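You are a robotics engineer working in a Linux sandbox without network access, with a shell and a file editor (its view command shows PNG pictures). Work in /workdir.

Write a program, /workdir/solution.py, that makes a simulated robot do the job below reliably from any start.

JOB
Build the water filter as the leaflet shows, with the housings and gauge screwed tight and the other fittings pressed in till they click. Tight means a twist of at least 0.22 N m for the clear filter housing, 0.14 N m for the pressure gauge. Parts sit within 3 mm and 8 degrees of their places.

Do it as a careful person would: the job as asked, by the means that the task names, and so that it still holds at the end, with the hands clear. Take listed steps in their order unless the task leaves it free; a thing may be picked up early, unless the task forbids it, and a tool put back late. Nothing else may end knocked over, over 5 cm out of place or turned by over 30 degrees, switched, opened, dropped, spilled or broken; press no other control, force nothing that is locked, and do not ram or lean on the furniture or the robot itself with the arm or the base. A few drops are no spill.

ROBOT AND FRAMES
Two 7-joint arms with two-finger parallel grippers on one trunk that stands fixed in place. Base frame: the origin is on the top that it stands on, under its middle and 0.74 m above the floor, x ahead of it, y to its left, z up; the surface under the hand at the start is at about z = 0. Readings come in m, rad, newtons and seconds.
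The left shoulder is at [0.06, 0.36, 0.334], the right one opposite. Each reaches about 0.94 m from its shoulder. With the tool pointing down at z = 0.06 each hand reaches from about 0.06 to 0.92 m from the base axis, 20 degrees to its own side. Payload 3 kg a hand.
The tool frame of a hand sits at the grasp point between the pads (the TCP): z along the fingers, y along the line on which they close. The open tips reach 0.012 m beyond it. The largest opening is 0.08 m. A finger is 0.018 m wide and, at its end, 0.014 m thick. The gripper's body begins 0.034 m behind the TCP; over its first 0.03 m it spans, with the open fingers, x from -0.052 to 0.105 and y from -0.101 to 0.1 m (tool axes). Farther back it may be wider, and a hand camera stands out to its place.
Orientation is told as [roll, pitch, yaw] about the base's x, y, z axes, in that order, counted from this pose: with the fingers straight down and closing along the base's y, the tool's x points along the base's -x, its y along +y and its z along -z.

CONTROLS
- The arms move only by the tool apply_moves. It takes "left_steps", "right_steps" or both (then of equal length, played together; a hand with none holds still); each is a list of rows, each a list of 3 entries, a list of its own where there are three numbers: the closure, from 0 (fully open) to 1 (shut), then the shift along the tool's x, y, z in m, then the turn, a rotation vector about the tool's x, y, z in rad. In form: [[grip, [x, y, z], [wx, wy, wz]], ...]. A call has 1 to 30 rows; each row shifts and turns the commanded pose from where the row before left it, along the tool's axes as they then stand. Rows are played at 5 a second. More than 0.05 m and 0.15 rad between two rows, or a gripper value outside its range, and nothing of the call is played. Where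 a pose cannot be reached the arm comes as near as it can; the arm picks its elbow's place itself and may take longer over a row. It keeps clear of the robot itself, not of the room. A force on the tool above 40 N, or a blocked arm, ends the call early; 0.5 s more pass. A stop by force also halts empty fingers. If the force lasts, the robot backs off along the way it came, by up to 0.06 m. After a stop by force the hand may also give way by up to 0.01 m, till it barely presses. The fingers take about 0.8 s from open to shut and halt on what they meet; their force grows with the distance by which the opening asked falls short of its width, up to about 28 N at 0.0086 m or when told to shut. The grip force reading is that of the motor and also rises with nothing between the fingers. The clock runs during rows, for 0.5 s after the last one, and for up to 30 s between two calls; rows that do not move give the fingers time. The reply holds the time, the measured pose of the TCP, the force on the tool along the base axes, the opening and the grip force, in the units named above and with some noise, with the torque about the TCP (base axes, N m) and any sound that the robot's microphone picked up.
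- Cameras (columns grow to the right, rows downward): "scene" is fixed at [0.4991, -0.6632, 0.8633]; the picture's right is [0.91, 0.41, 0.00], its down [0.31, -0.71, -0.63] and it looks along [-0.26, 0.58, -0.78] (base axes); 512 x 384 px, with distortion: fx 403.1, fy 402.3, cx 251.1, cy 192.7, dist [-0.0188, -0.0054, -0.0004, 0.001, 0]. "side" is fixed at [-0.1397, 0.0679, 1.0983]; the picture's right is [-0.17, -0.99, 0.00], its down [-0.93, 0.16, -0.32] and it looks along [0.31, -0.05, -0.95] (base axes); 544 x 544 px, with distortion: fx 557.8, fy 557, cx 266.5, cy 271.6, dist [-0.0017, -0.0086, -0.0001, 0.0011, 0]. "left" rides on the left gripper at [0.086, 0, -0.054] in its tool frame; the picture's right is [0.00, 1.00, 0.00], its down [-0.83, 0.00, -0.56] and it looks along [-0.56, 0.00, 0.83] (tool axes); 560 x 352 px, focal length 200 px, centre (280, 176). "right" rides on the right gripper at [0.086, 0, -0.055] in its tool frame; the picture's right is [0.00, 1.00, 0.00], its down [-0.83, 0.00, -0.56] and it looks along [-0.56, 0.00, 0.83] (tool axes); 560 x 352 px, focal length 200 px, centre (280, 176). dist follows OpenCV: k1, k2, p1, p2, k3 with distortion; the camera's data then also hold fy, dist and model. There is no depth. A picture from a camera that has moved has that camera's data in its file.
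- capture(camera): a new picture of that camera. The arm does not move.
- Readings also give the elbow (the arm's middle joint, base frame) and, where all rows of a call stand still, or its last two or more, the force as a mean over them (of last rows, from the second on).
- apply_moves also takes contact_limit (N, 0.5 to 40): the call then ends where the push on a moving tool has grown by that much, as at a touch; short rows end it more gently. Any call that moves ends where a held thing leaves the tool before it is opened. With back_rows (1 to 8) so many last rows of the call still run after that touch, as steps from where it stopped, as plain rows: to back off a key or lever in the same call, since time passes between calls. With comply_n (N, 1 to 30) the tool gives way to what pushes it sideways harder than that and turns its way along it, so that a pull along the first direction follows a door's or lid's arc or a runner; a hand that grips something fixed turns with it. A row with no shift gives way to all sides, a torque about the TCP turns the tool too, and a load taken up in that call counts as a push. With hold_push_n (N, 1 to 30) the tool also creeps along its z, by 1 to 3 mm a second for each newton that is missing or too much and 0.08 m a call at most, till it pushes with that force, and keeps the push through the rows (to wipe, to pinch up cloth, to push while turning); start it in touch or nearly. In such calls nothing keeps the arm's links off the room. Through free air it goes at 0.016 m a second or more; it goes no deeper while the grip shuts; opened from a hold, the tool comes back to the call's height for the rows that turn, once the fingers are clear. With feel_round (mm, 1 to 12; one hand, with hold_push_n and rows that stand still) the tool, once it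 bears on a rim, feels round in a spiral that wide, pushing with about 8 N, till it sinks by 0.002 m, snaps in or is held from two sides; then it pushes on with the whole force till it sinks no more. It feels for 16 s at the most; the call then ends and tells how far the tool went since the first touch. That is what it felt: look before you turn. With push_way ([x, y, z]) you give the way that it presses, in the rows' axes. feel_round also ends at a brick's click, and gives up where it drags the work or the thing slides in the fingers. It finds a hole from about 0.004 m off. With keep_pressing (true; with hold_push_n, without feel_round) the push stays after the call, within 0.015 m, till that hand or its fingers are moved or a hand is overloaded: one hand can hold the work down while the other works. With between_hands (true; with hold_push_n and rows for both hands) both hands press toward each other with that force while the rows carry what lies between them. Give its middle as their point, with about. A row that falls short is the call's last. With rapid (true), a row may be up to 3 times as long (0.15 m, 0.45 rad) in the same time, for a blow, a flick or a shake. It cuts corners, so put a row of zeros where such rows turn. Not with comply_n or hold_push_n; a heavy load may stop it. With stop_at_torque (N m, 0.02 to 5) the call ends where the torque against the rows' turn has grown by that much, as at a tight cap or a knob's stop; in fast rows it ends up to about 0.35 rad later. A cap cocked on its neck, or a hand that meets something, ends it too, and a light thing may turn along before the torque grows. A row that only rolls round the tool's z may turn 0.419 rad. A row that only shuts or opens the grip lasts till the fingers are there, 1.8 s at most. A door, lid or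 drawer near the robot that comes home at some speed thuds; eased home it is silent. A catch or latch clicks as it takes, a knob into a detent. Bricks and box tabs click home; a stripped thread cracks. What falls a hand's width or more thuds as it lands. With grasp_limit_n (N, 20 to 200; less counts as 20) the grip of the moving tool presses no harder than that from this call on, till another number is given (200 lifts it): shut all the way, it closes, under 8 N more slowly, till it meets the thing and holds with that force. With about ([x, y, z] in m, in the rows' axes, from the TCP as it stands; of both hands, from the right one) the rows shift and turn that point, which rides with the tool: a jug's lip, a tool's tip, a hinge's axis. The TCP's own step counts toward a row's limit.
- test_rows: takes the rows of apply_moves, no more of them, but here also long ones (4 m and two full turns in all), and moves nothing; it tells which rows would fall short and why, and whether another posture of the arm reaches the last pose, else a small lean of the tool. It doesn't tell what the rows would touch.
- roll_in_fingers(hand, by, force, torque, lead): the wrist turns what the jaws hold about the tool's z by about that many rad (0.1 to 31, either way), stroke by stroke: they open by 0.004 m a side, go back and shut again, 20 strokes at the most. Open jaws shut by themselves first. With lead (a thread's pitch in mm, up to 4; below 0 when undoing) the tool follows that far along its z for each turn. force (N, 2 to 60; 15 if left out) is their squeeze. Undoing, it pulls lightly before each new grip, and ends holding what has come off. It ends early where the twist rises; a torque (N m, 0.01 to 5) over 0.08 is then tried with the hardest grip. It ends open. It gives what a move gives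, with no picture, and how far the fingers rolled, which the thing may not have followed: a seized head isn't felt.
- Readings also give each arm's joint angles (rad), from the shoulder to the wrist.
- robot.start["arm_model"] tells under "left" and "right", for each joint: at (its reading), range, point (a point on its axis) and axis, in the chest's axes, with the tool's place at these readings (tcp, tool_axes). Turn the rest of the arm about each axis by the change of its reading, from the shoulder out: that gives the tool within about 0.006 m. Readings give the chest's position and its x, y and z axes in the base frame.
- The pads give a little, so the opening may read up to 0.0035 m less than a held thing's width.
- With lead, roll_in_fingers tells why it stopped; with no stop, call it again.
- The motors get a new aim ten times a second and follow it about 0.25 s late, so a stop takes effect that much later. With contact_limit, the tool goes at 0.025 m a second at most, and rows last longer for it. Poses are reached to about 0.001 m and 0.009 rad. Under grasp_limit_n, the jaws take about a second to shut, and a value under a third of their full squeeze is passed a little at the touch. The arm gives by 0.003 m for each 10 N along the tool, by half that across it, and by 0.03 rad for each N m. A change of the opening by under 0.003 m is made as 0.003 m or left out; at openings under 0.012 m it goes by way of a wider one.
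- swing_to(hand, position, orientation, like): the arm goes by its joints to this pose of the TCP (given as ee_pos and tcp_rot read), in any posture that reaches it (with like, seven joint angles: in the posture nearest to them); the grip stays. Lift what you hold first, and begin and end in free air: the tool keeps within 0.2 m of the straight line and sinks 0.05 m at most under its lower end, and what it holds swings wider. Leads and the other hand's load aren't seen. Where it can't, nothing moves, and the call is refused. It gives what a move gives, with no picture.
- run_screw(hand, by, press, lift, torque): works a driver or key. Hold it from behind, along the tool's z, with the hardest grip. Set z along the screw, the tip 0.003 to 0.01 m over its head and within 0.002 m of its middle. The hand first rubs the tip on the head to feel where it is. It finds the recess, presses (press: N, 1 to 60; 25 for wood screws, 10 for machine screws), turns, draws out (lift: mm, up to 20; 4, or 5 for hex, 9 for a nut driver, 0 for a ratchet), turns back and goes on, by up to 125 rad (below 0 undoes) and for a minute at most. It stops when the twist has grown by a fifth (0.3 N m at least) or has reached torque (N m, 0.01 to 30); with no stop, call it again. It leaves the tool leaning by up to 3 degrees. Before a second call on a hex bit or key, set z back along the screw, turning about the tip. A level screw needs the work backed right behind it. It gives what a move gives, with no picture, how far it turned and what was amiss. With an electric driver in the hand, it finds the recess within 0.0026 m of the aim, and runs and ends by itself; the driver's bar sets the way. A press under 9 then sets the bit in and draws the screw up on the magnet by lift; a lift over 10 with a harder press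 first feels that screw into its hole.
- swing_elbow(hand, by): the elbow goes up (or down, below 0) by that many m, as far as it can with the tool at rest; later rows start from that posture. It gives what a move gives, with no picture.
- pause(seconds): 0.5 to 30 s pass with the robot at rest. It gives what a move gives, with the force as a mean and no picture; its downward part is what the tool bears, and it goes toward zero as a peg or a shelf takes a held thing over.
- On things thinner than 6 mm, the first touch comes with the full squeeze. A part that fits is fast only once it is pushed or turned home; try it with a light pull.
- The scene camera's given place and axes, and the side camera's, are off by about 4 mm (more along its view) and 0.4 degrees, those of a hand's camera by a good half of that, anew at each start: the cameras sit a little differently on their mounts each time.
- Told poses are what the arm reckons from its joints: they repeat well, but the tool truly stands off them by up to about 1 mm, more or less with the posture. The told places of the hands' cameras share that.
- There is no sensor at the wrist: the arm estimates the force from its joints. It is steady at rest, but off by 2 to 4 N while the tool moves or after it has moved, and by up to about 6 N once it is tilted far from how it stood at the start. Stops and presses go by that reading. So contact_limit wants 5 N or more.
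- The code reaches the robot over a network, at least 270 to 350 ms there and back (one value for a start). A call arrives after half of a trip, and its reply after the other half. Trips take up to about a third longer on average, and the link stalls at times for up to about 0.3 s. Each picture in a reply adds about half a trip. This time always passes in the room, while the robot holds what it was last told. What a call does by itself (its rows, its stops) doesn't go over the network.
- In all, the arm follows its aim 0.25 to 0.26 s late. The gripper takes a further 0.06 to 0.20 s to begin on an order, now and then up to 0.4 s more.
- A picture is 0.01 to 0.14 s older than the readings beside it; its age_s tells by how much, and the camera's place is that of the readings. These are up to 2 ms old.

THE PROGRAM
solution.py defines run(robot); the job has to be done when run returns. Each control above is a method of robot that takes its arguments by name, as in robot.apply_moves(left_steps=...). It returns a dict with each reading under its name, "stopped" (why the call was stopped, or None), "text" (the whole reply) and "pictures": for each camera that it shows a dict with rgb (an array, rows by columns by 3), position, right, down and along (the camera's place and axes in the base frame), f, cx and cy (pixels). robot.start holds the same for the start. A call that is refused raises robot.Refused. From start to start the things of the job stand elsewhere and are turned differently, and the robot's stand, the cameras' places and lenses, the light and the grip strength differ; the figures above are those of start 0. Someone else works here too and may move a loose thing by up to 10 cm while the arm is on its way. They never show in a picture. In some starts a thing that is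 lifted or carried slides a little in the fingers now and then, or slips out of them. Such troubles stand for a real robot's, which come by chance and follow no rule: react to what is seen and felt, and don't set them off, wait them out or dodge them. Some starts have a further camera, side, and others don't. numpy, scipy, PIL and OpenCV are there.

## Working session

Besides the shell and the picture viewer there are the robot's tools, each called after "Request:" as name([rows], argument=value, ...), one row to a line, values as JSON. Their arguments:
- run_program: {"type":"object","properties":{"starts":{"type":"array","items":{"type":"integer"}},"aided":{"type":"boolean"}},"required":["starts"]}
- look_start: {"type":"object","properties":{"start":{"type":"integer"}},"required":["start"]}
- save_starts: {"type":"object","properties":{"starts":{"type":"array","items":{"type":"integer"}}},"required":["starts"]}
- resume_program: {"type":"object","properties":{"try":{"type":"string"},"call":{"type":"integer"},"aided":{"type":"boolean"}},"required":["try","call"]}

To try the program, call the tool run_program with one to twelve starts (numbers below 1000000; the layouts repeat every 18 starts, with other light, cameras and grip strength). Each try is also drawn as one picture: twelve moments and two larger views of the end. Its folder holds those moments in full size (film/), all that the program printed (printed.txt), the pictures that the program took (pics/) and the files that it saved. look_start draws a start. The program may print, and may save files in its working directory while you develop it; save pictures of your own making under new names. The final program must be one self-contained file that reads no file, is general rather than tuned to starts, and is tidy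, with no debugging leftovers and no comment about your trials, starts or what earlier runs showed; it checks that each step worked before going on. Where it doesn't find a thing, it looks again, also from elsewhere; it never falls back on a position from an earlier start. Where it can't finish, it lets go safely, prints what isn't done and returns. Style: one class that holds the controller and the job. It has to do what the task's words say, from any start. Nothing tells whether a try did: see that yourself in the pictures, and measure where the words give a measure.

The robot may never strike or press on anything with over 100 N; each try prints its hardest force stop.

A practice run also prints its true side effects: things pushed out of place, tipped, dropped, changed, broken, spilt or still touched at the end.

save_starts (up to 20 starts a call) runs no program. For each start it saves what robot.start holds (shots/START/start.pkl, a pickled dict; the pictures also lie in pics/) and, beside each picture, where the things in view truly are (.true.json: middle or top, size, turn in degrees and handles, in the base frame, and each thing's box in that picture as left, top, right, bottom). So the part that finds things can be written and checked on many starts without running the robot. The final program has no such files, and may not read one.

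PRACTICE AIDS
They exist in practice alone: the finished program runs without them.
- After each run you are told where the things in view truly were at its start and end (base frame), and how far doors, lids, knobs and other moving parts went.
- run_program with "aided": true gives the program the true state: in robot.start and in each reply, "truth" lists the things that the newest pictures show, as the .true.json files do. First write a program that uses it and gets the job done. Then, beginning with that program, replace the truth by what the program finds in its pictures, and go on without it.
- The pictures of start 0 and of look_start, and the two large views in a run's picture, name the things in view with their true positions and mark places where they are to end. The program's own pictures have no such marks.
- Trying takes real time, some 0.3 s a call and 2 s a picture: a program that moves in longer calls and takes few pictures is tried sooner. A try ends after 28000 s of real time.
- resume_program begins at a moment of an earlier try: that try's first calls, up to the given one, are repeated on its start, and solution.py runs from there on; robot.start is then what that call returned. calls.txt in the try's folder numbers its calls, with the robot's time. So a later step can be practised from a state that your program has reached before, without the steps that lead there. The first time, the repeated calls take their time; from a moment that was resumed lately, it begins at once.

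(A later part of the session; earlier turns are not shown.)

```bash
cd /workdir; cat src/60_builder.py
```

```text
# ---------------------------------------------------------------- the job

# Heights on the base, in mm, at which a part enters its place, at which the hand leaves it, and at which it ends.
HEIGHTS = {"ring": (55, 55, 34), **{colour: (56, 37, 37) for colour in COLLARS}, "housing": (129, 45.4, 38),
           "elbow": (47.7, 35.7, 35.7), "gauge": (45.5, 40, 36.3), "stopper": (45.5, 35, 35),
           "knob": (52.5, 40.5, 40.5), "spout": (53.5, 35.5, 35.5)}
LEAFLET_ORDER = ([("ring", place) for place in COLLARS.values()] + list(COLLARS.items())
                 + [("housing", place) for place in COLLARS.values()] + list(PORTS.items()))
PUSH_FITS = ("elbow", "stopper", "knob", "spout")
TIGHT_TWIST = {"housing": 0.22, "gauge": 0.14}
PROOF_TURN = {"housing": 0.04, "gauge": 0.055}
THREAD_RUN = 3 * 2 * math.pi
GREY_BOARD_PARTS = ("housing", "ring", "stopper", "elbow")
SEARCH_ORDER = ("blue board", "grey board", "leaflet", *["housing"] * 3, *["ring"] * 3, "green", "black", "cream",
                "stopper", "knob", "gauge", "elbow", "spout")
# Eye, heading and dip of the left camera for the first look round; the right one mirrors them.
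SURVEY = (((0.30, 0.02, 0.31), -20, 80), ((0.30, 0.12, 0.29), -90, 70), ((0.33, 0.20, 0.33), 0, 85),
          ((0.29, 0.34, 0.33), 0, 80), ((0.42, 0.47, 0.33), 0, 85), ((0.40, 0.52, 0.33), -80, 75))
TABLE = ((0.12, -0.6), (0.66, 0.62))
TABLE_SPOTS = [np.array([x, y, 0.03]) for x in (0.22, 0.46) for y in (-0.5, -0.25, 0, 0.25, 0.5)]
ARM_STIFFNESS = 3000
THINNEST = 0.0008
PECKS = [0.75 * MM * math.sqrt(k + 1) * level(2.4 * k) for k in range(1, 21)]


def closure_for(opening):
    return round(float(np.clip(1 - opening / 0.08, 0, 1)), 3)


class FilterBuilder:
    """Builds the water filter. Whatever goes amiss raises a RuntimeError, and the step is planned anew."""

    def __init__(self, robot):
        self.robot, self.state, self.clicks, self.tries_in_hand = robot, robot.start, 0, 0
        self.dice = np.random.default_rng(0)
        chest = frame(self.state["chest position"], np.transpose(self.state["chest axes"]))
        self.arms = [Record(name=name, side=side, chain=make_chain(self.state["arm_model"][name], chest), failures=[],
                            mount=Record(error=np.eye(4), doubt=8), closure=0.0, stance=None, part=None, jammed=False)
                     for name, side in (("left", 1), ("right", -1))]
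        for arm, other in (self.arms, self.arms[::-1]):
            arm.aim, arm.other, arm.idle_twin = self.tool(arm), other, arm_thing(other.chain, PARKED)
        self.things, self.missing, self.found_last = [make_thing("robot", np.eye(4))], [], None
        self.base, self.walls = None, make_thing("walls", frame((0.63, 0.63, 0)))
        self.steps = [Record(kind=kind, place=place, part=None, run=0.0, stops=0, done=False)
                      for kind, place in LEAFLET_ORDER]

    # ........................................................... readings

    def read(self, arm, name):
        return np.array(self.state[f"{arm.name}_{name}"], float)

    def tool(self, arm):
        return frame(self.read(arm, "ee_pos"), Rotation.from_euler("xyz", self.read(arm, "tcp_rot")).as_matrix() @ DOWN)

    def bearing(self, arm):
        return self.read(arm, "contact_force")[2]

    def note(self, arm, reply, may_stop=False):
        """Takes in the reply to a move and keeps the commanded pose in step. Tells whether the move was stopped."""
        before, self.state = self.tool(arm), reply
        heard = [line for line in reply["text"].splitlines() if line.startswith("heard")]
        self.clicks += any("snap" in line or "click" in line for line in heard)
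        tool, short = self.tool(arm), "out of reach" in reply["text"]
        arm.jammed = short and not arm.jammed
        if reply["stopped"] or short:
            arm.aim = tool
        elif pose_gap(before, tool)[0] > 0.02 and length(self.read(arm, "contact_force")) < 6:
            arm.aim = halfway(arm.aim, tool)
        if arm.part and self.read(arm, "opening") < 0.15 * arm.grip.width:
            part, arm.part = arm.part, None
            part.pose = frame(tool[:3, 3] * (1, 1, 0))
            self.missing.append(part)
            raise RuntimeError(f"the {part.kind} slipped out of the fingers")
        if short or reply["stopped"] and not may_stop:
            raise self.failure(arm, "the arm did not get through")
        return bool(reply["stopped"])

    def failure(self, arm, why):
        """The error to raise where a stance has not worked; later plans avoid that stance."""
        arm.failures += [arm.stance.tool] if arm.stance else []
        return RuntimeError(why)

    # ............................................................. motion

    def play(self, arm, poses, **options):
        """Moves through poses and openings of the fingers, one a row. Tells whether one of the options stopped it."""
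        for first in range(0, len(poses), 30):
            rows = []
            for pose in poses[first:first + 30]:
                if np.ndim(pose) == 0:
                    arm.closure, pose = closure_for(pose), arm.aim
                change = inverse(arm.aim) @ pose
                shift, spin = change[:3, 3].round(4), turn_vector(change).round(3)
                arm.aim = arm.aim @ frame(shift, turn(spin))
                rows.append([arm.closure, shift.tolist(), spin.tolist()])
            reply = self.robot.apply_moves(**{f"{arm.name}_steps": rows}, **options)
            if self.note(arm, reply, may_stop=bool(set(options) - {"rapid"})):
                return True
        return False

    def glide(self, arm, goal, step=0.045, **options):
        return self.play(arm, between(arm.aim, goal, step), **options)

    def lower(self, arm, goal, height, left=np.inf):
        """Comes straight down to the goal from a height, unless it is stopped twice with as much left. Gives that."""
        top = shifted(goal, height * Z)
        clear = shifted(arm.aim, max(0, top[2, 3] - arm.aim[2, 3]) * Z)
        poses = between(arm.aim, clear) + between(clear, top) + between(top, goal, 0.003 if height < 0.04 else 0.004)
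        while self.play(arm, poses, contact_limit=8) and arm.aim[2, 3] - goal[2, 3] < left - 0.001:
            left, poses = arm.aim[2, 3] - goal[2, 3], between(arm.aim, goal, 0.003)
            if left < 0.001:
                break
        return self.tool(arm)[2, 3] - goal[2, 3]

    def relax(self, arm):
        """Takes the push off whatever the hand bears on."""
        if self.bearing(arm) > 7:
            self.glide(arm, shifted(arm.aim, (self.bearing(arm) - 2) / ARM_STIFFNESS * Z))

    def set_fingers(self, arm, opening):
        if closure_for(opening) != arm.closure or self.read(arm, "opening") < opening - 0.003:
            self.play(arm, [opening])
        return float(self.read(arm, "opening"))

    def swing(self, arm, rung):
        """Goes by the joints to a pose and posture, or by rows along the same way."""
        start = self.read(arm, "joint angles")
        if length(start - rung.posture) > 0.2:
            try:
                reply = self.robot.swing_to(hand=arm.name, position=rung.tool[:3, 3].tolist(),
                                            orientation=roll_pitch_yaw(rung.tool[:3, :3] @ DOWN),
                                            like=rung.posture.tolist())
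                arm.aim = rung.tool
                return self.note(arm, reply)
            except self.robot.Refused:
                pass
        tools = [arm.aim, *joint_frames(arm.chain, joint_line(start, rung.posture, 0.08))[1:-1, 7], rung.tool]
        return self.play(arm, [pose for a, b in zip(tools, tools[1:]) for pose in between(a, b)])

    def travel(self, stance, alone=True):
        """Takes a hand over everything to somewhere straight above a stance, with the other arm out of the way."""
        arm = stance.arm
        if alone:
            self.park(arm.other)
        if arm.closure == 1 and not arm.part:
            self.set_fingers(arm, self.read(arm, "opening") + 0.012)
        if arm.jammed:
            away = min((arm.aim[:3, 3] - each.chain.shoulder for each in self.arms), key=length)
            self.glide(arm, shifted(arm.aim, 0.015 * level(azimuth_of(away)) + 0.005 * Z))
        opening = self.read(arm, "opening") if arm.part else stance.opening
        arm.stance, points = stance, [HAND_POINTS, finger_points(opening)]
        if arm.part:
            points.append(local(arm.grip.pose, probes(arm.part.kind).hull))
        start = Record(tool=arm.aim, posture=self.read(arm, "joint angles"))
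        idle = arm_thing(arm.other.chain, self.read(arm.other, "joint angles"))
        way = plan_way(self.scene(), arm.chain, start, stance, np.vstack(points), idle, self.dice)
        if way.cost == np.inf:
            raise self.failure(arm, "there is no free way for the arm")
        if way.rungs[0].tool[2, 3] > arm.aim[2, 3]:
            self.glide(arm, way.rungs[0].tool)
        if not arm.part:
            self.set_fingers(arm, opening)
        for rung in way.rungs[1:]:
            self.swing(arm, rung)

    def park(self, arm):
        if length(self.read(arm, "joint angles") - PARKED) > 0.25:
            tool = joint_frames(arm.chain, PARKED)[0, 7]
            self.travel(Record(arm=arm, tool=tool, posture=PARKED, opening=0.08 * (1 - arm.closure)), alone=False)
            self.sink_to(arm, tool)

    def sink_to(self, arm, tool):
        """Comes down through free air to a pose, if that lies much lower. Tells whether it did."""
        higher = arm.aim[2, 3] > tool[2, 3] + 0.01
        if higher:
            self.glide(arm, tool)
        return higher

    # ............................................................. seeing

    def others(self, *things):
        return [other for other in self.things if all(other is not thing for thing in things)]

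    def scene(self, *without, arms=None, thorough=False):
        things = self.others(*without) + [self.walls]
        return Record(arms=arms or [arm for arm in self.arms if not arm.part], things=things, thorough=thorough,
                      maps=relief(things + [make_thing("berth", np.eye(4))]))

    def snapshot(self, arm):
        picture = self.robot.capture(camera=arm.name)["pictures"][arm.name]
        return picture, arm.mount, self.tool(arm), float(self.read(arm, "opening"))

    def look(self, arm):
        return read_view(*self.snapshot(arm))

    def survey(self, again):
        """Looks over the whole table with both cameras, finds how they sit on the hands, and finds the things."""
        shots = []
        for arm in self.arms:
            self.glide(arm, frame((*arm.aim[:2, 3], 0.37), DOWN))
            self.glide(arm, frame((0.38, 0.05 + 0.35 * arm.side, 0.34), DOWN))
        for arm, (eye, heading, dip) in itertools.product(self.arms, SURVEY):
            eye = np.multiply(eye, (1, arm.side, 1)) + bool(again) * self.dice.uniform(0, 0.02, 3)
            self.glide(arm, lookout(eye, heading * arm.side, dip))
            shots.append(self.snapshot(arm))
        views, mounts = [read_view(*shot) for shot in shots], [arm.mount for arm in self.arms]
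        self.things, self.missing = self.things[:1], []
        base = search("base", views, (0.1, -0.3), (0.6, 0.3), self.things, self.dice)
        if not base or base.score < 0.45:
            raise RuntimeError("the base is not to be seen")
        refine([(view, base) for view in views], (6, 5, 4, 3, 2, 2, 1.5, 1), mounts)
        refine([pad_sighting(view) for view in views], (3, 2, 1.5, 1, 1, 0.7), mounts)
        for mount in mounts:
            mount.doubt = 3
        views.clear()
        views += [read_view(*shot) for shot in shots]
        self.things.append(settle("base", base.pose[None], views, self.things, self.dice))
        left = 0.4 + table_edge(views[3:6], np.array([0.55, 0.4, 0]), Y, 0.35)
        self.walls.pose = frame((0.45 + table_edge(views[3:6], np.array([0.45, left - 0.17, 0]), X, 0.15), left, 0))
        for kind in SEARCH_ORDER:
            self.find_first(kind, views, again)
        self.base = self.things[1]

    def find_first(self, kind, views, again):
        """Finds a thing in the survey's views: a part round its own board first, then anywhere."""
        tray = "grey board" if kind in GREY_BOARD_PARTS else "blue board"
        boards = [thing.pose for thing in self.things if thing.kind == tray and kind not in FURNITURE]
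        areas = [(board[:2, 3] - 0.2, board[:2, 3] + 0.2) for board in boards] + [TABLE]
        hints, best = likely_poses(kind, self.things, self.dice), Record(score=0)
        for tries, area in zip((6, 12), areas):
            found = best.score < 0.8 and search(kind, views, *area, self.things, self.dice, hints, tries)
            best = found if found and found.score > best.score else best
        if best.score > 0.75 - 0.1 * again * (kind in FURNITURE):
            self.things.append(best)
            best.pose = best.pose if kind in FURNITURE else at_rest(kind, best.pose, self.things)
        elif kind in FURNITURE:
            raise RuntimeError(f"the {kind} is not to be seen")
        else:
            self.missing.append(best if best.score else make_thing(kind, boards[0]))

    def lose(self, thing):
        """The error to raise where a thing is not where it was; it is looked for before anything else is done."""
        self.things = self.others(thing)
        self.missing.append(thing)
        if self.step_of(thing):
            self.step_of(thing).part = None
        return RuntimeError(f"the {thing.kind} is not where it was")

    def look_round(self, place, count, dips=(56, 78), distance=0.28):
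        """Views of a place on the table from several sides."""
        stances, views = lookouts(self.scene(), place, dips, distance), []
        for _ in range(count * bool(stances)):
            arm = stances[0].arm
            now = self.read(arm, "joint angles")
            best = min(stances, key=lambda stance: stance.cost + 0.5 * length(stance.posture - now))
            self.travel(best)
            self.sink_to(arm, best.tool)
            views.append(self.look(arm))
            for stance in stances:
                stance.cost += 6 * math.exp(-(2.15 * length(stance.eye - best.eye) / distance) ** 2)
        return views

    def find_holder(self, thing, views, hints):
        """The base or a board at its old pose or near one of the hints, judged with whatever sits on it."""
        was, found = thing.pose, []
        screens = [other for other in self.things if not self.step_of(other)]
        for pose in (settle(thing.kind, np.array(hints), views, screens, self.dice).pose, was):
            self.move_to(thing, pose)
            found.append(refit(thing.kind, pose, views, leeway((0.005, 0.005, 0), 0.03 * Z), self.things, WIDE_SPREADS))
        best = max(found, key=lambda seen: seen.fit)
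        return Record(pose=best.pose, score=best.fit / 0.6)

    def find_part(self, kind, views, place, hints):
        """A part as the views show it round a place, or None. A doubtful find gets a closer look."""
< truncated lines 277-440 >
...unk.score > stuck.score + 0.08:
            return shifted(tool, (held[2, 3] - sunk.pose[2, 3]) * Z)
        for aside in PECKS:
            left = self.lower(arm, shifted(tool, aside), left + 0.003, left)
            if left < slack:
                return shifted(tool, aside)
        return tool

    def insert(self, arm, tool, depth, click):
        """Lowers the held part into its place and tells whether that worked; if not, it is drawn out again.

        A part that is to click is pressed home. Where no click is heard, a light pull shows whether it is fast.
        """
        def left():
            return self.tool(arm)[2, 3] - tool[2, 3]

        clicks, slack = self.clicks, 0.0065 if click else min(0.004, 0.55 * depth)
        if self.lower(arm, tool, depth + 0.007) > slack and depth:
            if arm.grip.pose[2, 3] > 0.055:
                tool = self.peck_for_hole(arm, tool, slack)
            if left() > slack:
                tool = self.feel_for_hole(arm, tool, 26 if click else 9)
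        if click and self.clicks == clicks and left() < slack:
            self.relax(arm)
            self.glide(arm, shifted(tool, -0.013 * Z), 0.001, contact_limit=27)
        self.relax(arm)
        if self.clicks > clicks if click else -0.005 < left() < slack or not depth:
            return True
        fast = click and left() < 0.002 and self.glide(arm, shifted(arm.aim, 0.007 * Z), 0.001, contact_limit=9)
        if not fast:
            self.glide(arm, shifted(tool, max(depth + 0.01, left() + 0.005) * Z), 0.006)
        return fast

    def put(self, stance, step):
        """Sets the held part down at a stance; if that is its seat, makes sure how it sits there."""
        arm, part = stance.arm, stance.arm.part
        holders = [thing for thing in self.things if thing.kind in ("base", *SOCKETS)]
        holder = min(holders, key=lambda thing: room_round([thing], stance.part[None, :3, 3], 0.1)[0])
        holder = holder if stance.depth or stance.final else None
        goal, click = self.line_up(stance, holder), stance.final and part.kind in PUSH_FITS
        if not self.insert(arm, goal @ arm.grip.pose, stance.depth, click):
            if holder and holder is not self.base:
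                self.lose(holder)
            raise self.failure(arm, f"the {part.kind} did not go in")
        part.pose = self.seated_pose(step) if stance.final else self.tool(arm) @ inverse(arm.grip.pose)
        if click:
            step.part, step.done = part, True
        self.let_go(arm, stance.opening)
        if part.kind == "ring" and self.set_fingers(arm, 0) > THINNEST:
            arm.part, self.things = part, self.others(part)
            raise self.failure(arm, "the ring clings to the fingers")
        if stance.final and not click:
            self.check_seat(arm, part, step)

    def set_down_here(self, arm):
        """Lowers the held part till it bears on whatever is below, and lets go."""
        self.lower(arm, shifted(arm.aim, -arm.aim[2, 3] * Z), arm.aim[2, 3])
        self.relax(arm)
        arm.part.pose = self.tool(arm) @ inverse(arm.grip.pose)
        self.let_go(arm, arm.grip.width + 0.016)

    def let_go(self, arm, opening):
        self.things.append(arm.part)
        arm.part, back = None, arm.aim @ frame(-arm.grip.back * Z)
        self.play(arm, [opening, *between(arm.aim, back, 0.014), *between(back, shifted(back, 0.04 * Z), 0.014)])

    def check_seat(self, arm, part, step):
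        """Looks how a part sits in its place."""
        view = self.look(arm)
        self.track(self.base, view)
        seat, others = self.seated_pose(step), self.others(part)
        if part.kind == "ring":
            down, hung = refit_ring(seat, [view], others)
            if abs(down.score - hung.score) < 0.2:
                down, hung = refit_ring(seat, [view] + self.look_round(seat[:3, 3], 1, (50,)), others)
            seen = hung if hung.score > down.score else down
        else:
            seen = refit(part.kind, seat, [view], leeway(0.001, 0.02), others)
        part.pose = seen.pose
        if (seen.match if part.kind == "ring" else seen.fit) < 0.45:
            raise self.lose(part)

    def come_to_poke(self, stance):
        self.travel(stance)
        self.sink_to(stance.arm, shifted(stance.tool, 0.03 * Z))

    def push_ring_down(self, ring, step):
        """Presses the high side of a ring off the top of its collar with the fingertips."""
        outward = -level(azimuth_of(ring.pose[:3, 2] * ring.pose[2, 2]))
        stance = plan_poke(self.scene(ring), self.seat(step, 2)[:3, 3] + 0.025 * (outward + Z), outward)
        if stance.cost == np.inf:
            raise RuntimeError("there is no room to press the ring down")
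        arm = stance.arm
        self.come_to_poke(stance)
        tool = self.track(self.base, self.look(arm)) @ stance.tool
        self.glide(arm, shifted(tool, 0.003 * Z))
        self.glide(arm, shifted(tool, -0.013 * Z), 0.0015, contact_limit=24)
        self.glide(arm, shifted(tool, 0.05 * Z), 0.02)
        self.check_seat(arm, ring, step)

    def nudge(self, part, limit):
        """Pushes a part a little with the fingertips to where it is easier to take, if that costs under the limit."""
        scene, rest, hull = self.scene(), self.scene(part), probes(part.kind).hull
        pushes = list(plan_pushes(scene, part))
        for push in pushes:
            moved = make_thing(part.kind, push.result)
            maps, end = relief(rest.things + [moved]), shifted(push.tool, push.result[:3, 3] - part.pose[:3, 3])
            push.cost = hardship(rest, moved) + 0.2 * (push.cost + hand_costs(maps, maps, end[None], SHUT)[0][0])
            before, after = (room_round(rest.things, carry(thing.pose, hull) + 0.004 * Z) for thing in (part, moved))
            push.cost += 100 * (after.min() < min(before.min(), 0.002) - 0.0005)
        push = min(pushes, key=lambda push: push.cost, default=Record(cost=np.inf))
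        if push.cost < limit:
            arm, error = push.arm, RuntimeError(f"there is no room to push the {part.kind}")
            self.come_to_poke(push)
            if self.lower(arm, push.tool, 0.03) < 0.002:
                self.glide(arm, shifted(arm.aim, push.shift), 0.004, contact_limit=12)
                part.pose, error = push.result, self.lose(part)
            back = shifted(arm.aim, -0.012 * unit(push.shift))
            self.play(arm, between(arm.aim, back) + between(back, shifted(back, 0.05 * Z), 0.02))
            arm.failures.append(push.tool)
            raise error

    def turned_since(self, arm, posture):
        """The angle by which the hand has turned clockwise since the arm had a posture."""
        tools = joint_frames(arm.chain, joint_line(posture, self.read(arm, "joint angles"), 0.3))[:, 7]
        return -np.sum(wrap(np.diff(np.arctan2(tools[:, 1, 1], tools[:, 0, 1]))))

    def turn_on(self, step, stroke):
        """Turns a gripped part by one stroke. If it stops on the way, lets go and gives the twist that it stood."""
        arm, axis, start = stroke.arm, step.part.pose[:3, 3], self.read(stroke.arm, "joint angles")
        lead = (HEIGHTS[step.kind][1] - HEIGHTS[step.kind][2]) * MM / THREAD_RUN
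        pose, stopped = shifted(self.tool(arm), -0.001 * Z), False
        try:
            free = min(stroke.sweep, THREAD_RUN - 0.5 - step.run)
            if free > 0.1:
                poses = helix(pose, axis, -free, lead * free, stroke.pace)
                stopped, pose = self.play(arm, poses, stop_at_torque=0.8, rapid=stroke.rapid), arm.aim
            rest = stroke.sweep - self.turned_since(arm, start)
            if rest > 0.1:
                stopped = self.play(arm, helix(pose, axis, -rest, lead * rest, 0.06), stop_at_torque=0.5)
        finally:
            step.run += self.turned_since(arm, start)
            self.move_to(step.part, step.part.pose)
        if not stopped:
            return 0
        self.play(arm, [turned(arm.aim, turn(-PROOF_TURN[step.kind] * Z), axis)] * 3)
        twist = self.read(arm, "moment")[2]
        self.set_fingers(arm, stroke.opening)
        return twist - self.read(arm, "moment")[2]

    def screw(self, step):
        """Turns a housing or the gauge down its thread, stroke by stroke, till the twist shows that it is tight."""
        part = step.part
        for thorough in (False, True):
            stroke = plan_stroke(self.scene(part, thorough=thorough), part.kind, self.seat(step, 2))
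            if stroke.cost < 30:
                break
        if stroke.cost == np.inf:
            raise RuntimeError(f"there is no room to turn the {part.kind}")
        arm, stroke.tool = stroke.arm, part.pose @ inverse(self.seat(step, 2)) @ stroke.tool
        stroke.rapid, stroke.pace = (True, 0.3) if stroke.tool[2, 2] < -0.99 else (False, 0.135)
        self.approach(part, stroke)
        start = self.read(arm, "joint angles")
        for _ in range(3 + int((max(THREAD_RUN - step.run, 0) + 3) / stroke.sweep)):
            self.close_on(part, stroke)
            if self.turn_on(step, stroke) > TIGHT_TWIST[part.kind] + 0.15:
                step.stops += 1
                step.done = step.run > 0.95 * THREAD_RUN or step.stops == 3
                break
            sink = arm.aim[2, 3] - (part.pose @ stroke.grip.pose)[2, 3]
            lifted = shifted(arm.aim, 0.003 * Z)
            back = helix(lifted, part.pose[:3, 3], self.turned_since(arm, start), sink, stroke.pace)
            self.play(arm, [stroke.opening, lifted, *back, *[shifted(back[-1], -0.003 * Z)] * 2, 0], rapid=stroke.rapid)
        if not step.done:
            self.lose(part)
            raise self.failure(arm, f"the {part.kind} does not get tight at the end of its thread")

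    # ............................................................ the job

    def plan(self, part, goal, depth, detour, thorough):
        for arm in self.arms:
            if arm.part is part:
                held = {(arm.name, HELD): Record(arm=arm, grip=arm.grip, number=HELD, cost=0)}
                return plan_move(self.scene(arms=[arm], thorough=thorough), part, goal, depth, detour + 3, held)
        return plan_move(self.scene(part, thorough=thorough), part, goal, depth, detour)

    def clearing_move(self, part):
        """The move that puts aside the neighbour which is most in the hand's way at a part, if one is."""
        def ease(*without):
            return hardship(self.scene(part, *without, thorough=True), part)

        near = [thing for thing in self.loose_parts(*HOLDS) if 0 < length(middle_of(thing) - middle_of(part)) < 0.25]
        worst = min(near, key=ease, default=None)
        return self.plan(worst, None, 0, 0, False) if worst and ease(worst) < ease() - 8 else Record(cost=np.inf)

    def choose_move(self, step, detour):
        """The easiest next move of a fitting part toward a step's seat, or failing that to somewhere else."""
        seat, depth = self.seat(step, 1), (HEIGHTS[step.kind][0] - HEIGHTS[step.kind][1]) * MM
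        held = [arm.part for arm in self.arms if arm.part]
        goals = [(seat, False, 12), (seat, True, np.inf)] + [(shifted(seat, 0.005 * Z), True, np.inf)] * (not depth)
        for goal, thorough, enough in goals * (self.tries_in_hand < 6) + [(None, True, np.inf)]:
            best = min((self.plan(part, goal if part.kind == step.kind else None, depth, detour, thorough)
                        for part in held or self.loose_parts(step.kind)), key=lambda move: move.cost)
            if best.cost < enough:
                break
        if not held and (best.cost == np.inf or best.take.cost > 25):
            if best.part is not self.found_last:
                raise self.lose(best.part)
            clearing = self.clearing_move(best.part)
            if clearing.cost < 20:
                return clearing
            self.nudge(best.part, best.cost)
        if held and (best.cost == np.inf or self.tries_in_hand > 8):
            self.set_down_here(next(arm for arm in self.arms if arm.part))
            raise self.lose(held[0])
        if best.cost == np.inf:
            raise LookupError(f"there is no way to get the {step.kind} to its place")
        return best

    def advance(self, step, attempt):
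        """Does the next thing that a step needs."""
        if not self.base:
            self.survey(attempt)
        while self.missing:
            self.find_again(self.missing[0])
        middle = carry(self.seat(step, 2), SHAPES[step.kind].middle)
        part = min(self.loose_parts(step.kind), key=lambda part: length(middle_of(part) - middle), default=None)
        off = middle_of(part) - middle if part else np.ones(3)
        thread = (HEIGHTS[step.kind][1] - HEIGHTS[step.kind][2]) * MM * (step.kind in TIGHT_TWIST)
        if step.part:
            self.screw(step)
        elif length(off - np.clip(off[2], 0, thread) * Z) < 0.003 and step.kind not in PUSH_FITS:
            if thread and abs(off[2] - thread * (1 - step.run / THREAD_RUN)) > 0.0025:
                step.run = THREAD_RUN * np.clip(0.85 - off[2] / thread, 0, 0.85)
            step.part, step.done, part.pose = part, not thread, self.seated_pose(step)
        elif length(off[:2]) < 0.007 and step.kind == "ring":
            self.push_ring_down(part, step)
        else:
            self.tries_in_hand = self.tries_in_hand + 1 if any(arm.part for arm in self.arms) else 0
            step.run, move = 0.0, self.choose_move(step, 2 + 2 * attempt)
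            if not move.take.arm.part:
                self.take(move.part, move.take)
            self.put(move.put, step)

    def complete(self, step):
        hitch = None
        for attempt in range(30):
            try:
                self.advance(step, attempt)
            except (RuntimeError, self.robot.Refused) as error:
                hitch = error
            if step.done:
                return
        raise LookupError(hitch or f"the {step.kind} does not get to its place")

    def stand_clear(self, arm):
        """Sets down whatever a hand still holds and takes the arm away."""
        for attempt in range(4):
            try:
                if arm.part:
                    move = self.plan(arm.part, None, 0, 0, True)
                    if move.cost < np.inf and attempt < 2:
                        self.put(move.put, None)
                    else:
                        self.set_down_here(arm)
                return self.park(arm)
            except (RuntimeError, self.robot.Refused) as error:
                print(f"The {arm.name} arm is not clear yet: {error}.")

    def run(self):
        try:
            for step in self.steps:
                self.complete(step)
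        except LookupError as reason:
            print(f"Not done: {', '.join(step.kind for step in self.steps if not step.done)} ({reason}).")
        for arm in self.arms:
            self.stand_clear(arm)


def run(robot):
    FilterBuilder(robot).run()
```

```bash
cd /workdir; sed -n 275,442p src/60_builder.py
```

```text
    def find_part(self, kind, views, place, hints):
        """A part as the views show it round a place, or None. A doubtful find gets a closer look."""
        area = place - 0.2, place + 0.2
        found = search(kind, views, *area, self.things, self.dice, hints + lying_poses(kind, views, *area, self.things))
        close = 0.55 < found.score < 0.9 and self.look_round(middle_of(found), 3, distance=0.14 + found.shape.reach)
        if close:
            views, area = close, (middle_of(found) - 0.05, middle_of(found) + 0.05)
            found = search(kind, views, *area, self.things, self.dice, [found.pose])
        return Record(pose=right_way_round(found, views), score=found.score)

    def find_again(self, thing):
        """Looks for a thing round where it was, then farther and farther away."""
        was, views, best = np.append(middle_of(thing)[:2], 0.03), [], Record(score=0)
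        for count, place in enumerate([was] + sorted(TABLE_SPOTS, key=lambda spot: length(spot - was))):
            views += self.look_round(place, 2 if count else 3)
            moves = self.dice.normal(0, (0.07, 0.07, 0.3), (300, 3)) * self.dice.random((300, 1))
            hints = [shifted(turned(thing.pose, turn(spin * Z), was), (x, y, 0)) for x, y, spin in [(0, 0, 0), *moves]]
            if views:
                found = (self.find_holder(thing, views, hints) if thing.kind in FURNITURE
                         else self.find_part(thing.kind, views, place, hints))
                best = found if found.score > best.score else best
            if best.score > 0.72 - 0.012 * count:
                self.missing, self.found_last = [other for other in self.missing if other is not thing], thing
                self.things.append(thing)
                self.move_to(thing, best.pose)
                self.check_neighbours(views[-3:], thing, middle_of(thing))
                return
        raise LookupError(f"the {thing.kind} is nowhere to be seen")

    def check_neighbours(self, views, target, place):
        """Makes sure that the loose parts round a place still are where they were, as far as they can be seen."""
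        gone = []
        for thing in self.others(target):
            if thing.kind in HOLDS and not self.step_of(thing) and length((middle_of(thing) - place)[:2]) < 0.2:
                screens = self.others(thing) + [arm.part for arm in self.arms if arm.part]
                hull = carry(thing.pose, probes(thing.kind).hull)
                clear = [view for view in views if in_sight(view, hull, screens).mean() > 0.7]
                if clear and refit(thing.kind, thing.pose, clear, leeway(0.002, 0.03), screens, (2, 1)).score < 0.4:
                    seen = refit_near(thing.kind, thing.pose, clear, RESTING_PLAY, screens)
                    self.move_to(thing, seen.pose)
                    gone += [self.lose(thing)] if seen.score < 0.7 else []
        if gone:
            raise gone[0]

    # ........................................................ bookkeeping

    def step_of(self, part):
        return next((step for step in self.steps if step.part is part), None)

    def loose_parts(self, *kinds):
        return [thing for thing in self.things if thing.kind in kinds and not self.step_of(thing)]

    def seat(self, step, stage):
        """The pose of a step's part as it enters (0), as the hand leaves it (1) or at its end (2), or in between."""
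        height = np.interp(stage, (0, 1, 2), HEIGHTS[step.kind])
        return self.base.pose @ frame(np.array([*step.place, height]) * MM, turn((step.kind == "elbow") * math.pi * Z))

    def seated_pose(self, step):
        return self.seat(step, 1 + step.run / THREAD_RUN if step.kind in TIGHT_TWIST else 2)

    def move_to(self, thing, pose):
        """Notes a thing's new pose; the parts that sit on the base go with it."""
        thing.pose = pose if thing.kind in FURNITURE else at_rest(thing.kind, pose, self.things)
        for step in self.steps:
            if step.part:
                step.part.pose = self.seated_pose(step)

    def track(self, thing, view):
        """Fits the base, or a board's sockets, to a close view. Gives the motion by which its pose was put right."""
        kind = f"{thing.kind} sockets" if thing.kind in SOCKETS else thing.kind
        screens = self.others(thing) + [arm.part for arm in self.arms if arm.part]
        flat = frame(thing.pose[:3, 3] * (1, 1, 0), thing.pose[:3, :3])
        play = leeway((0.003, 0.003, 0.0005), (0.02 if thing is self.base else 0.003) * Z)
        seen = refit_near(kind, flat, [view], play, screens, WIDE_SPREADS)
        if seen.shown < 135 if thing is self.base else seen.shown < 40 or 0.25 < seen.fit < 0.6:
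            return np.eye(4)
        if seen.fit < 0.4:
            raise self.lose(thing)
        change = seen.pose @ inverse(thing.pose)
        self.move_to(thing, seen.pose)
        return change

    # ........................................................... handling

    def approach(self, part, stance):
        """Brings the open fingers down round a part, as the camera shows it on the way. Gives the tool's goal."""
        arm, offset = stance.arm, inverse(part.pose) @ stance.tool
        self.travel(stance)
        views = [self.look(arm)]
        self.check_neighbours(views, part, middle_of(part))
        top = carry(part.pose, probes(part.kind).hull)[:, 2].max()
        hover = top + 0.012 - carry(stance.tool, FINGER_POINTS)[:, 2].min()
        for closer in (True, False):
            if self.step_of(part):
                self.track(self.base, views[-1])
            seen = refit_near(part.kind, part.pose, views, RESTING_PLAY, self.others(part))
            if seen.score < (0.5 if part is self.found_last or self.step_of(part) else 0.75):
                raise self.lose(part)
            self.move_to(part, right_way_round(seen, views))
            tool = part.pose @ offset
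            if np.any(np.greater(pose_gap(tool, stance.tool), (0.007, 0.15))):
                raise RuntimeError(f"the {part.kind} has moved a little")
            if not (closer and self.sink_to(arm, shifted(tool, hover * Z))):
                break
            views.append(self.look(arm))
        if self.lower(arm, tool, arm.aim[2, 3] - tool[2, 3] - 0.003) > 0.003:
            self.glide(arm, shifted(tool, hover * Z))
            self.lose(part)
            raise self.failure(arm, f"the fingers met something beside the {part.kind}")
        self.relax(arm)
        return tool

    def close_on(self, part, stance):
        width = self.set_fingers(stance.arm, 0)
        if not max(stance.grip.width - 0.005, THINNEST) < width < stance.grip.width + 0.003:
            self.set_fingers(stance.arm, stance.opening)
            self.lose(part)
            raise self.failure(stance.arm, f"the fingers did not get the {part.kind}")

    def take(self, part, stance):
        arm = stance.arm
        tool = self.approach(part, stance)
        self.close_on(part, stance)
        miss = local(tool, self.read(arm, "ee_pos")) * (1, 0, 1)
        pose, steady = stance.grip.pose @ frame(miss), abs(part.pose[2, 2]) > 0.9999 and part.kind != "ring"
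        down = -(pose if part.kind == "spout" else tool)[2, :3]
        arm.grip = Record(**vars(stance.grip), first=pose, down=down, wobble=0.01 if steady else 0.03)
        arm.part, arm.grip.pose, self.things = part, pose, self.others(part)
        self.glide(arm, shifted(arm.aim, 0.024 * Z), 0.008)

    def line_up(self, stance, holder):
        """Holds the part just over where it goes, as the camera shows both. Gives the part's pose there."""
        arm, part, goal = stance.arm, stance.arm.part, stance.part
        self.travel(stance)
        for closer in (True, False):
            view = self.look(arm)
            part.pose = refit_held(part.kind, arm.grip, view, self.dice).pose
            arm.grip.pose = inverse(part.pose) @ view.tool
            if holder:
                goal = self.track(holder, view) @ goal
            if closer:
                self.check_neighbours([view], part, goal[:3, 3])
            tool = goal @ arm.grip.pose
            if np.any(np.greater(pose_gap(tool, stance.tool), (0.008, 0.1))):
                raise RuntimeError(f"the {part.kind} needs another stance")
            if not (closer and self.sink_to(arm, shifted(tool, (stance.depth + 0.014) * Z))):
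                break
        return goal

    def feel_for_hole(self, arm, tool, force):
        """Lets a short part slide round on the rim till it sinks in. Gives the tool's goal below that place."""
        self.relax(arm)
        self.play(arm, [arm.aim] * 5, hold_push_n=force, feel_round=4, push_way=(-arm.aim[2, :3]).tolist())
        arm.aim = shifted(self.tool(arm), -max(0, self.bearing(arm) - 3) / ARM_STIFFNESS * Z)
        return frame((*arm.aim[:2, 3], tool[2, 3]), tool[:3, :3])

    def peck_for_hole(self, arm, tool, slack):
        """Tries places round about with a long part, lifting it in between. Gives the tool's goal where it sinks in.

        First a look tells whether the part is in already and has only slid down in the fingers.
        """
        view, kind = self.look(arm), arm.part.kind
        held, left = view.tool @ inverse(arm.grip.pose), view.tool[2, 3] - tool[2, 3]
        stuck, sunk = (refit(kind, shifted(held, -drop * Z), [view], leeway(0.001, 0.02), self.things)
                       for drop in (0, left - slack + 0.003))
        if left < 0.035 and sunk.score > stuck.score + 0.08:
            return shifted(tool, (held[2, 3] - sunk.pose[2, 3]) * Z)
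        for aside in PECKS:
```

```bash
cd /workdir; cat src/44_ways.py
```

```text
def plan_stroke(scene, kind, pose):
    """The stance from which an upright round part is best turned clockwise, with the `sweep` of one stroke."""
    own, poses, best = relief([make_thing(kind, pose)], 2), alike_poses(kind, pose), Record(cost=np.inf)
    for grip in (Record(**{**vars(grip), "gaps": (5,)}) for grip in grips_of(kind) if grip.cost == 0):
        tools = poses @ grip.pose
        room, openings = hand_costs(scene.maps, own, tools, grip)
        for arm in scene.arms * bool(room.min() + 3 < best.cost):
            worst, first = reach_costs(arm.chain, tools, 0.05, scene.things, arm.idle_twin, scene.thorough)
            worst, postures = worst + room + failure_costs(arm, tools), first
            for count in range(1, 23):
                postures = follow(arm.chain, postures, np.roll(tools, count, 0))
                here = np.roll(room, count) + arm_costs(arm.chain, postures, scene.things, arm.idle_twin)
                worst = np.maximum(worst, here)
                postures[worst > best.cost] = np.nan
                k = worst.argmin()
                if worst[k] + 70 / count < best.cost:
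                    best = Record(arm=arm, grip=grip, tool=tools[k], posture=first[k], opening=openings[k],
                                  sweep=count * 15 * DEG, cost=worst[k] + 70 / count)
    return best


def plan_poke(scene, place, outward):
    """The easiest stance at which the shut fingertips come down on a place; a leaning edge points outward."""
    tools, stances = [], []
    for spin, lean in itertools.product(range(0, 360, 20), np.radians(range(-45, 46, 15))):
        if not lean or abs(spin % 180 - 90) < 45:
            axes = turn((azimuth_of(outward) + spin * DEG) * Z) @ turn(lean * Y) @ DOWN
            tools.append(frame(place - axes @ (-0.009 * np.sign(lean), 0, 0.012), axes))
    tools = np.array(tools)
    room = hand_costs(scene.maps, scene.maps, tools, SHUT)[0]
    for arm in scene.arms:
        costs, postures = reach_costs(arm.chain, tools, 0.05, scene.things, arm.idle_twin, True)
        costs += room + failure_costs(arm, tools) + 2 * length(arm.aim[:3, 3] - place)
        k = costs.argmin()
        stances.append(Record(arm=arm, tool=tools[k], posture=postures[k], cost=costs[k], opening=0))
    return min(stances, key=lambda stance: stance.cost)


def plan_pushes(scene, part, distance=0.036):
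    """Stances from which the shut fingertips can push a part along, each with its `shift` and likely `result`."""
    middle = middle_of(part)
    hull = carry(part.pose, probes(part.kind).hull) - middle
    height = hull[:, 2].min() + min(0.6 * np.ptp(hull[:, 2]), 0.018)
    for way in (level(azimuth_of(part.pose[:3, 2]) + k * math.pi / 4) for k in range(8)):
        place = middle + ((hull @ way).min() - 0.024) * way + height * Z
        stance = plan_poke(scene, place, way)
        if stance.cost < np.inf:
            tips = carry(stance.tool, FINGER_POINTS) - place
            stance.shift = (distance + 0.024 - (tips[tips[:, 2] < hull[:, 2].max() - height] @ way).max()) * way
            stance.result = shifted(part.pose, distance * way)
            yield stance


def lookout(eye, heading, dip):
    """The tool pose at which the hand's camera looks from a point along a heading, dipped by so many degrees."""
    axes = turn(heading * DEG * Z) @ turn((dip - 56) * DEG * Y) @ DOWN
    return frame(eye - axes @ CAMERA_PLACE, axes)


def lookouts(scene, place, dips, distance):
    """Stances of the best placed arm from which its camera sees a place on the table."""
    eyes = [(distance * (math.sin(dip * DEG) * Z - math.cos(dip * DEG) * level(heading * DEG)
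                         + aside * level((heading + 90) * DEG)) + (*place[:2], 0.03), heading, dip)
            for heading, dip, aside in itertools.product(range(0, 360, 30), dips, (-0.36, 0, 0.36))]
    tools, choices = np.array([lookout(*eye) for eye in eyes]), []
    room = crowding(scene.maps, tools, np.vstack([HAND_POINTS, finger_points(0.08)]), [(10, np.inf)], lambda _: 0.02)
    hidden = [2 * np.any(room_round(scene.things, np.linspace(place, eye, 30)[2:]) < 0) for eye, _, _ in eyes]
    for arm in scene.arms:
        costs, postures = reach_costs(arm.chain, tools, 0, scene.things, arm.idle_twin)
        costs += room + hidden + failure_costs(arm, tools)
        choices.append([Record(arm=arm, tool=tools[k], posture=postures[k], cost=costs[k], opening=0.08, eye=eyes[k][0])
                        for k in np.flatnonzero(np.isfinite(costs))])
    return max(choices, key=lambda stances: sum(math.exp(-stance.cost) for stance in stances))


# ------------------------------------------------------------------- ways

PARKED = np.array([-0.25, -0.6, 0, 2.35, 0, 1.25, 0])
# What it costs that a way is tight at one of its ends; in between it may not be.
TIGHT = 40
WAY_MARGINS = ((0, np.inf), (3, TIGHT), (6, 6), (10, 3))


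def ladder(chain, tool, posture, points, things, idle):
    """Rungs from a pose straight up, as far as the arm gets, each with the cost of leaving or arriving there."""
    rungs, lowest = [], carry(tool, points)[:, 2].min()
    least_room = min(-0.015, arm_room(chain, posture, things, idle)[0])
    for height in 0.03 * np.arange(12):
        if height:
            posture = follow(chain, posture, shifted(tool, height * Z), 4)[0]
            if np.isnan(posture[0]) or arm_room(chain, posture, things, idle)[0] < least_room:
                break
        cost = 10 * height + 60 * max(0, 0.135 - lowest - height)
        rungs.append(Record(tool=shifted(tool, height * Z), posture=posture, cost=cost))
    return rungs


def joint_line(start, end, step):
    return np.linspace(start, end, 2 + int(length(end - start) / step))


def plan_way(scene, chain, start, goal, points, idle, dice):
    """The way between two stances for a hand made of the points: up, by the joints to above the goal, and down."""
    def swing_cost(start, end, leaving=False):
        postures = joint_line(start, end, 0.04)
        tools = joint_frames(chain, postures)[:, 7]
        room = arm_room(chain, postures, scene.things, idle)
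        if room.min() < min(-0.02, room[0] - 0.002 if leaving else 0):
            return np.inf
        costs = crowding(scene.maps, tools, points, WAY_MARGINS, lambda cells: 1.5 * CELL * cells)
        costs[:3] = costs[:3].clip(0, 2 * TIGHT if leaving else np.inf)
        costs[3:-3][costs[3:-3] > TIGHT] = np.inf
        return costs.max() + 2 * math.exp(-room.min() / 0.02) + length(end - start)

    ups, downs = (ladder(chain, end.tool, end.posture, points, scene.things, idle) for end in (start, goal))
    best = Record(cost=np.inf)
    for up, down in sorted(itertools.product(ups, downs), key=lambda pair: pair[0].cost + pair[1].cost):
        if up.cost + down.cost + length(up.posture - down.posture) + 0.5 < best.cost:
            way = Record(rungs=[up, down], cost=up.cost + down.cost + swing_cost(up.posture, down.posture, True))
            best = min(best, way, key=lambda way: way.cost)
    middle = (start.posture + goal.posture) / 2
    vias = [np.array([heading, lean, 0, 1.9 - 0.75 * lean, 0, 1.25, middle[6]])
            for heading, lean in itertools.product((-0.8, -0.25, 0.25, 0.8), (-0.6, -0.1))]
    vias += list(dice.normal(middle, 0.45, (80, 7)).clip(chain.low, chain.high - 0.1))
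    for count, posture in enumerate(vias if best.cost > 9 + length(start.posture - goal.posture) else ()):
        if (count < 8 or best.cost > TIGHT) and swing_cost(posture, posture) < TIGHT:
            via = Record(posture=posture, tool=joint_frames(chain, posture)[0, 7])
            out = [up.cost + swing_cost(up.posture, posture, True) for up in ups]
            back = [down.cost + swing_cost(down.posture, posture) for down in downs]
            way = Record(rungs=[ups[np.argmin(out)], via, downs[np.argmin(back)]], cost=min(out) + min(back) + 1)
            best = min(best, way, key=lambda way: way.cost)
    return best
```

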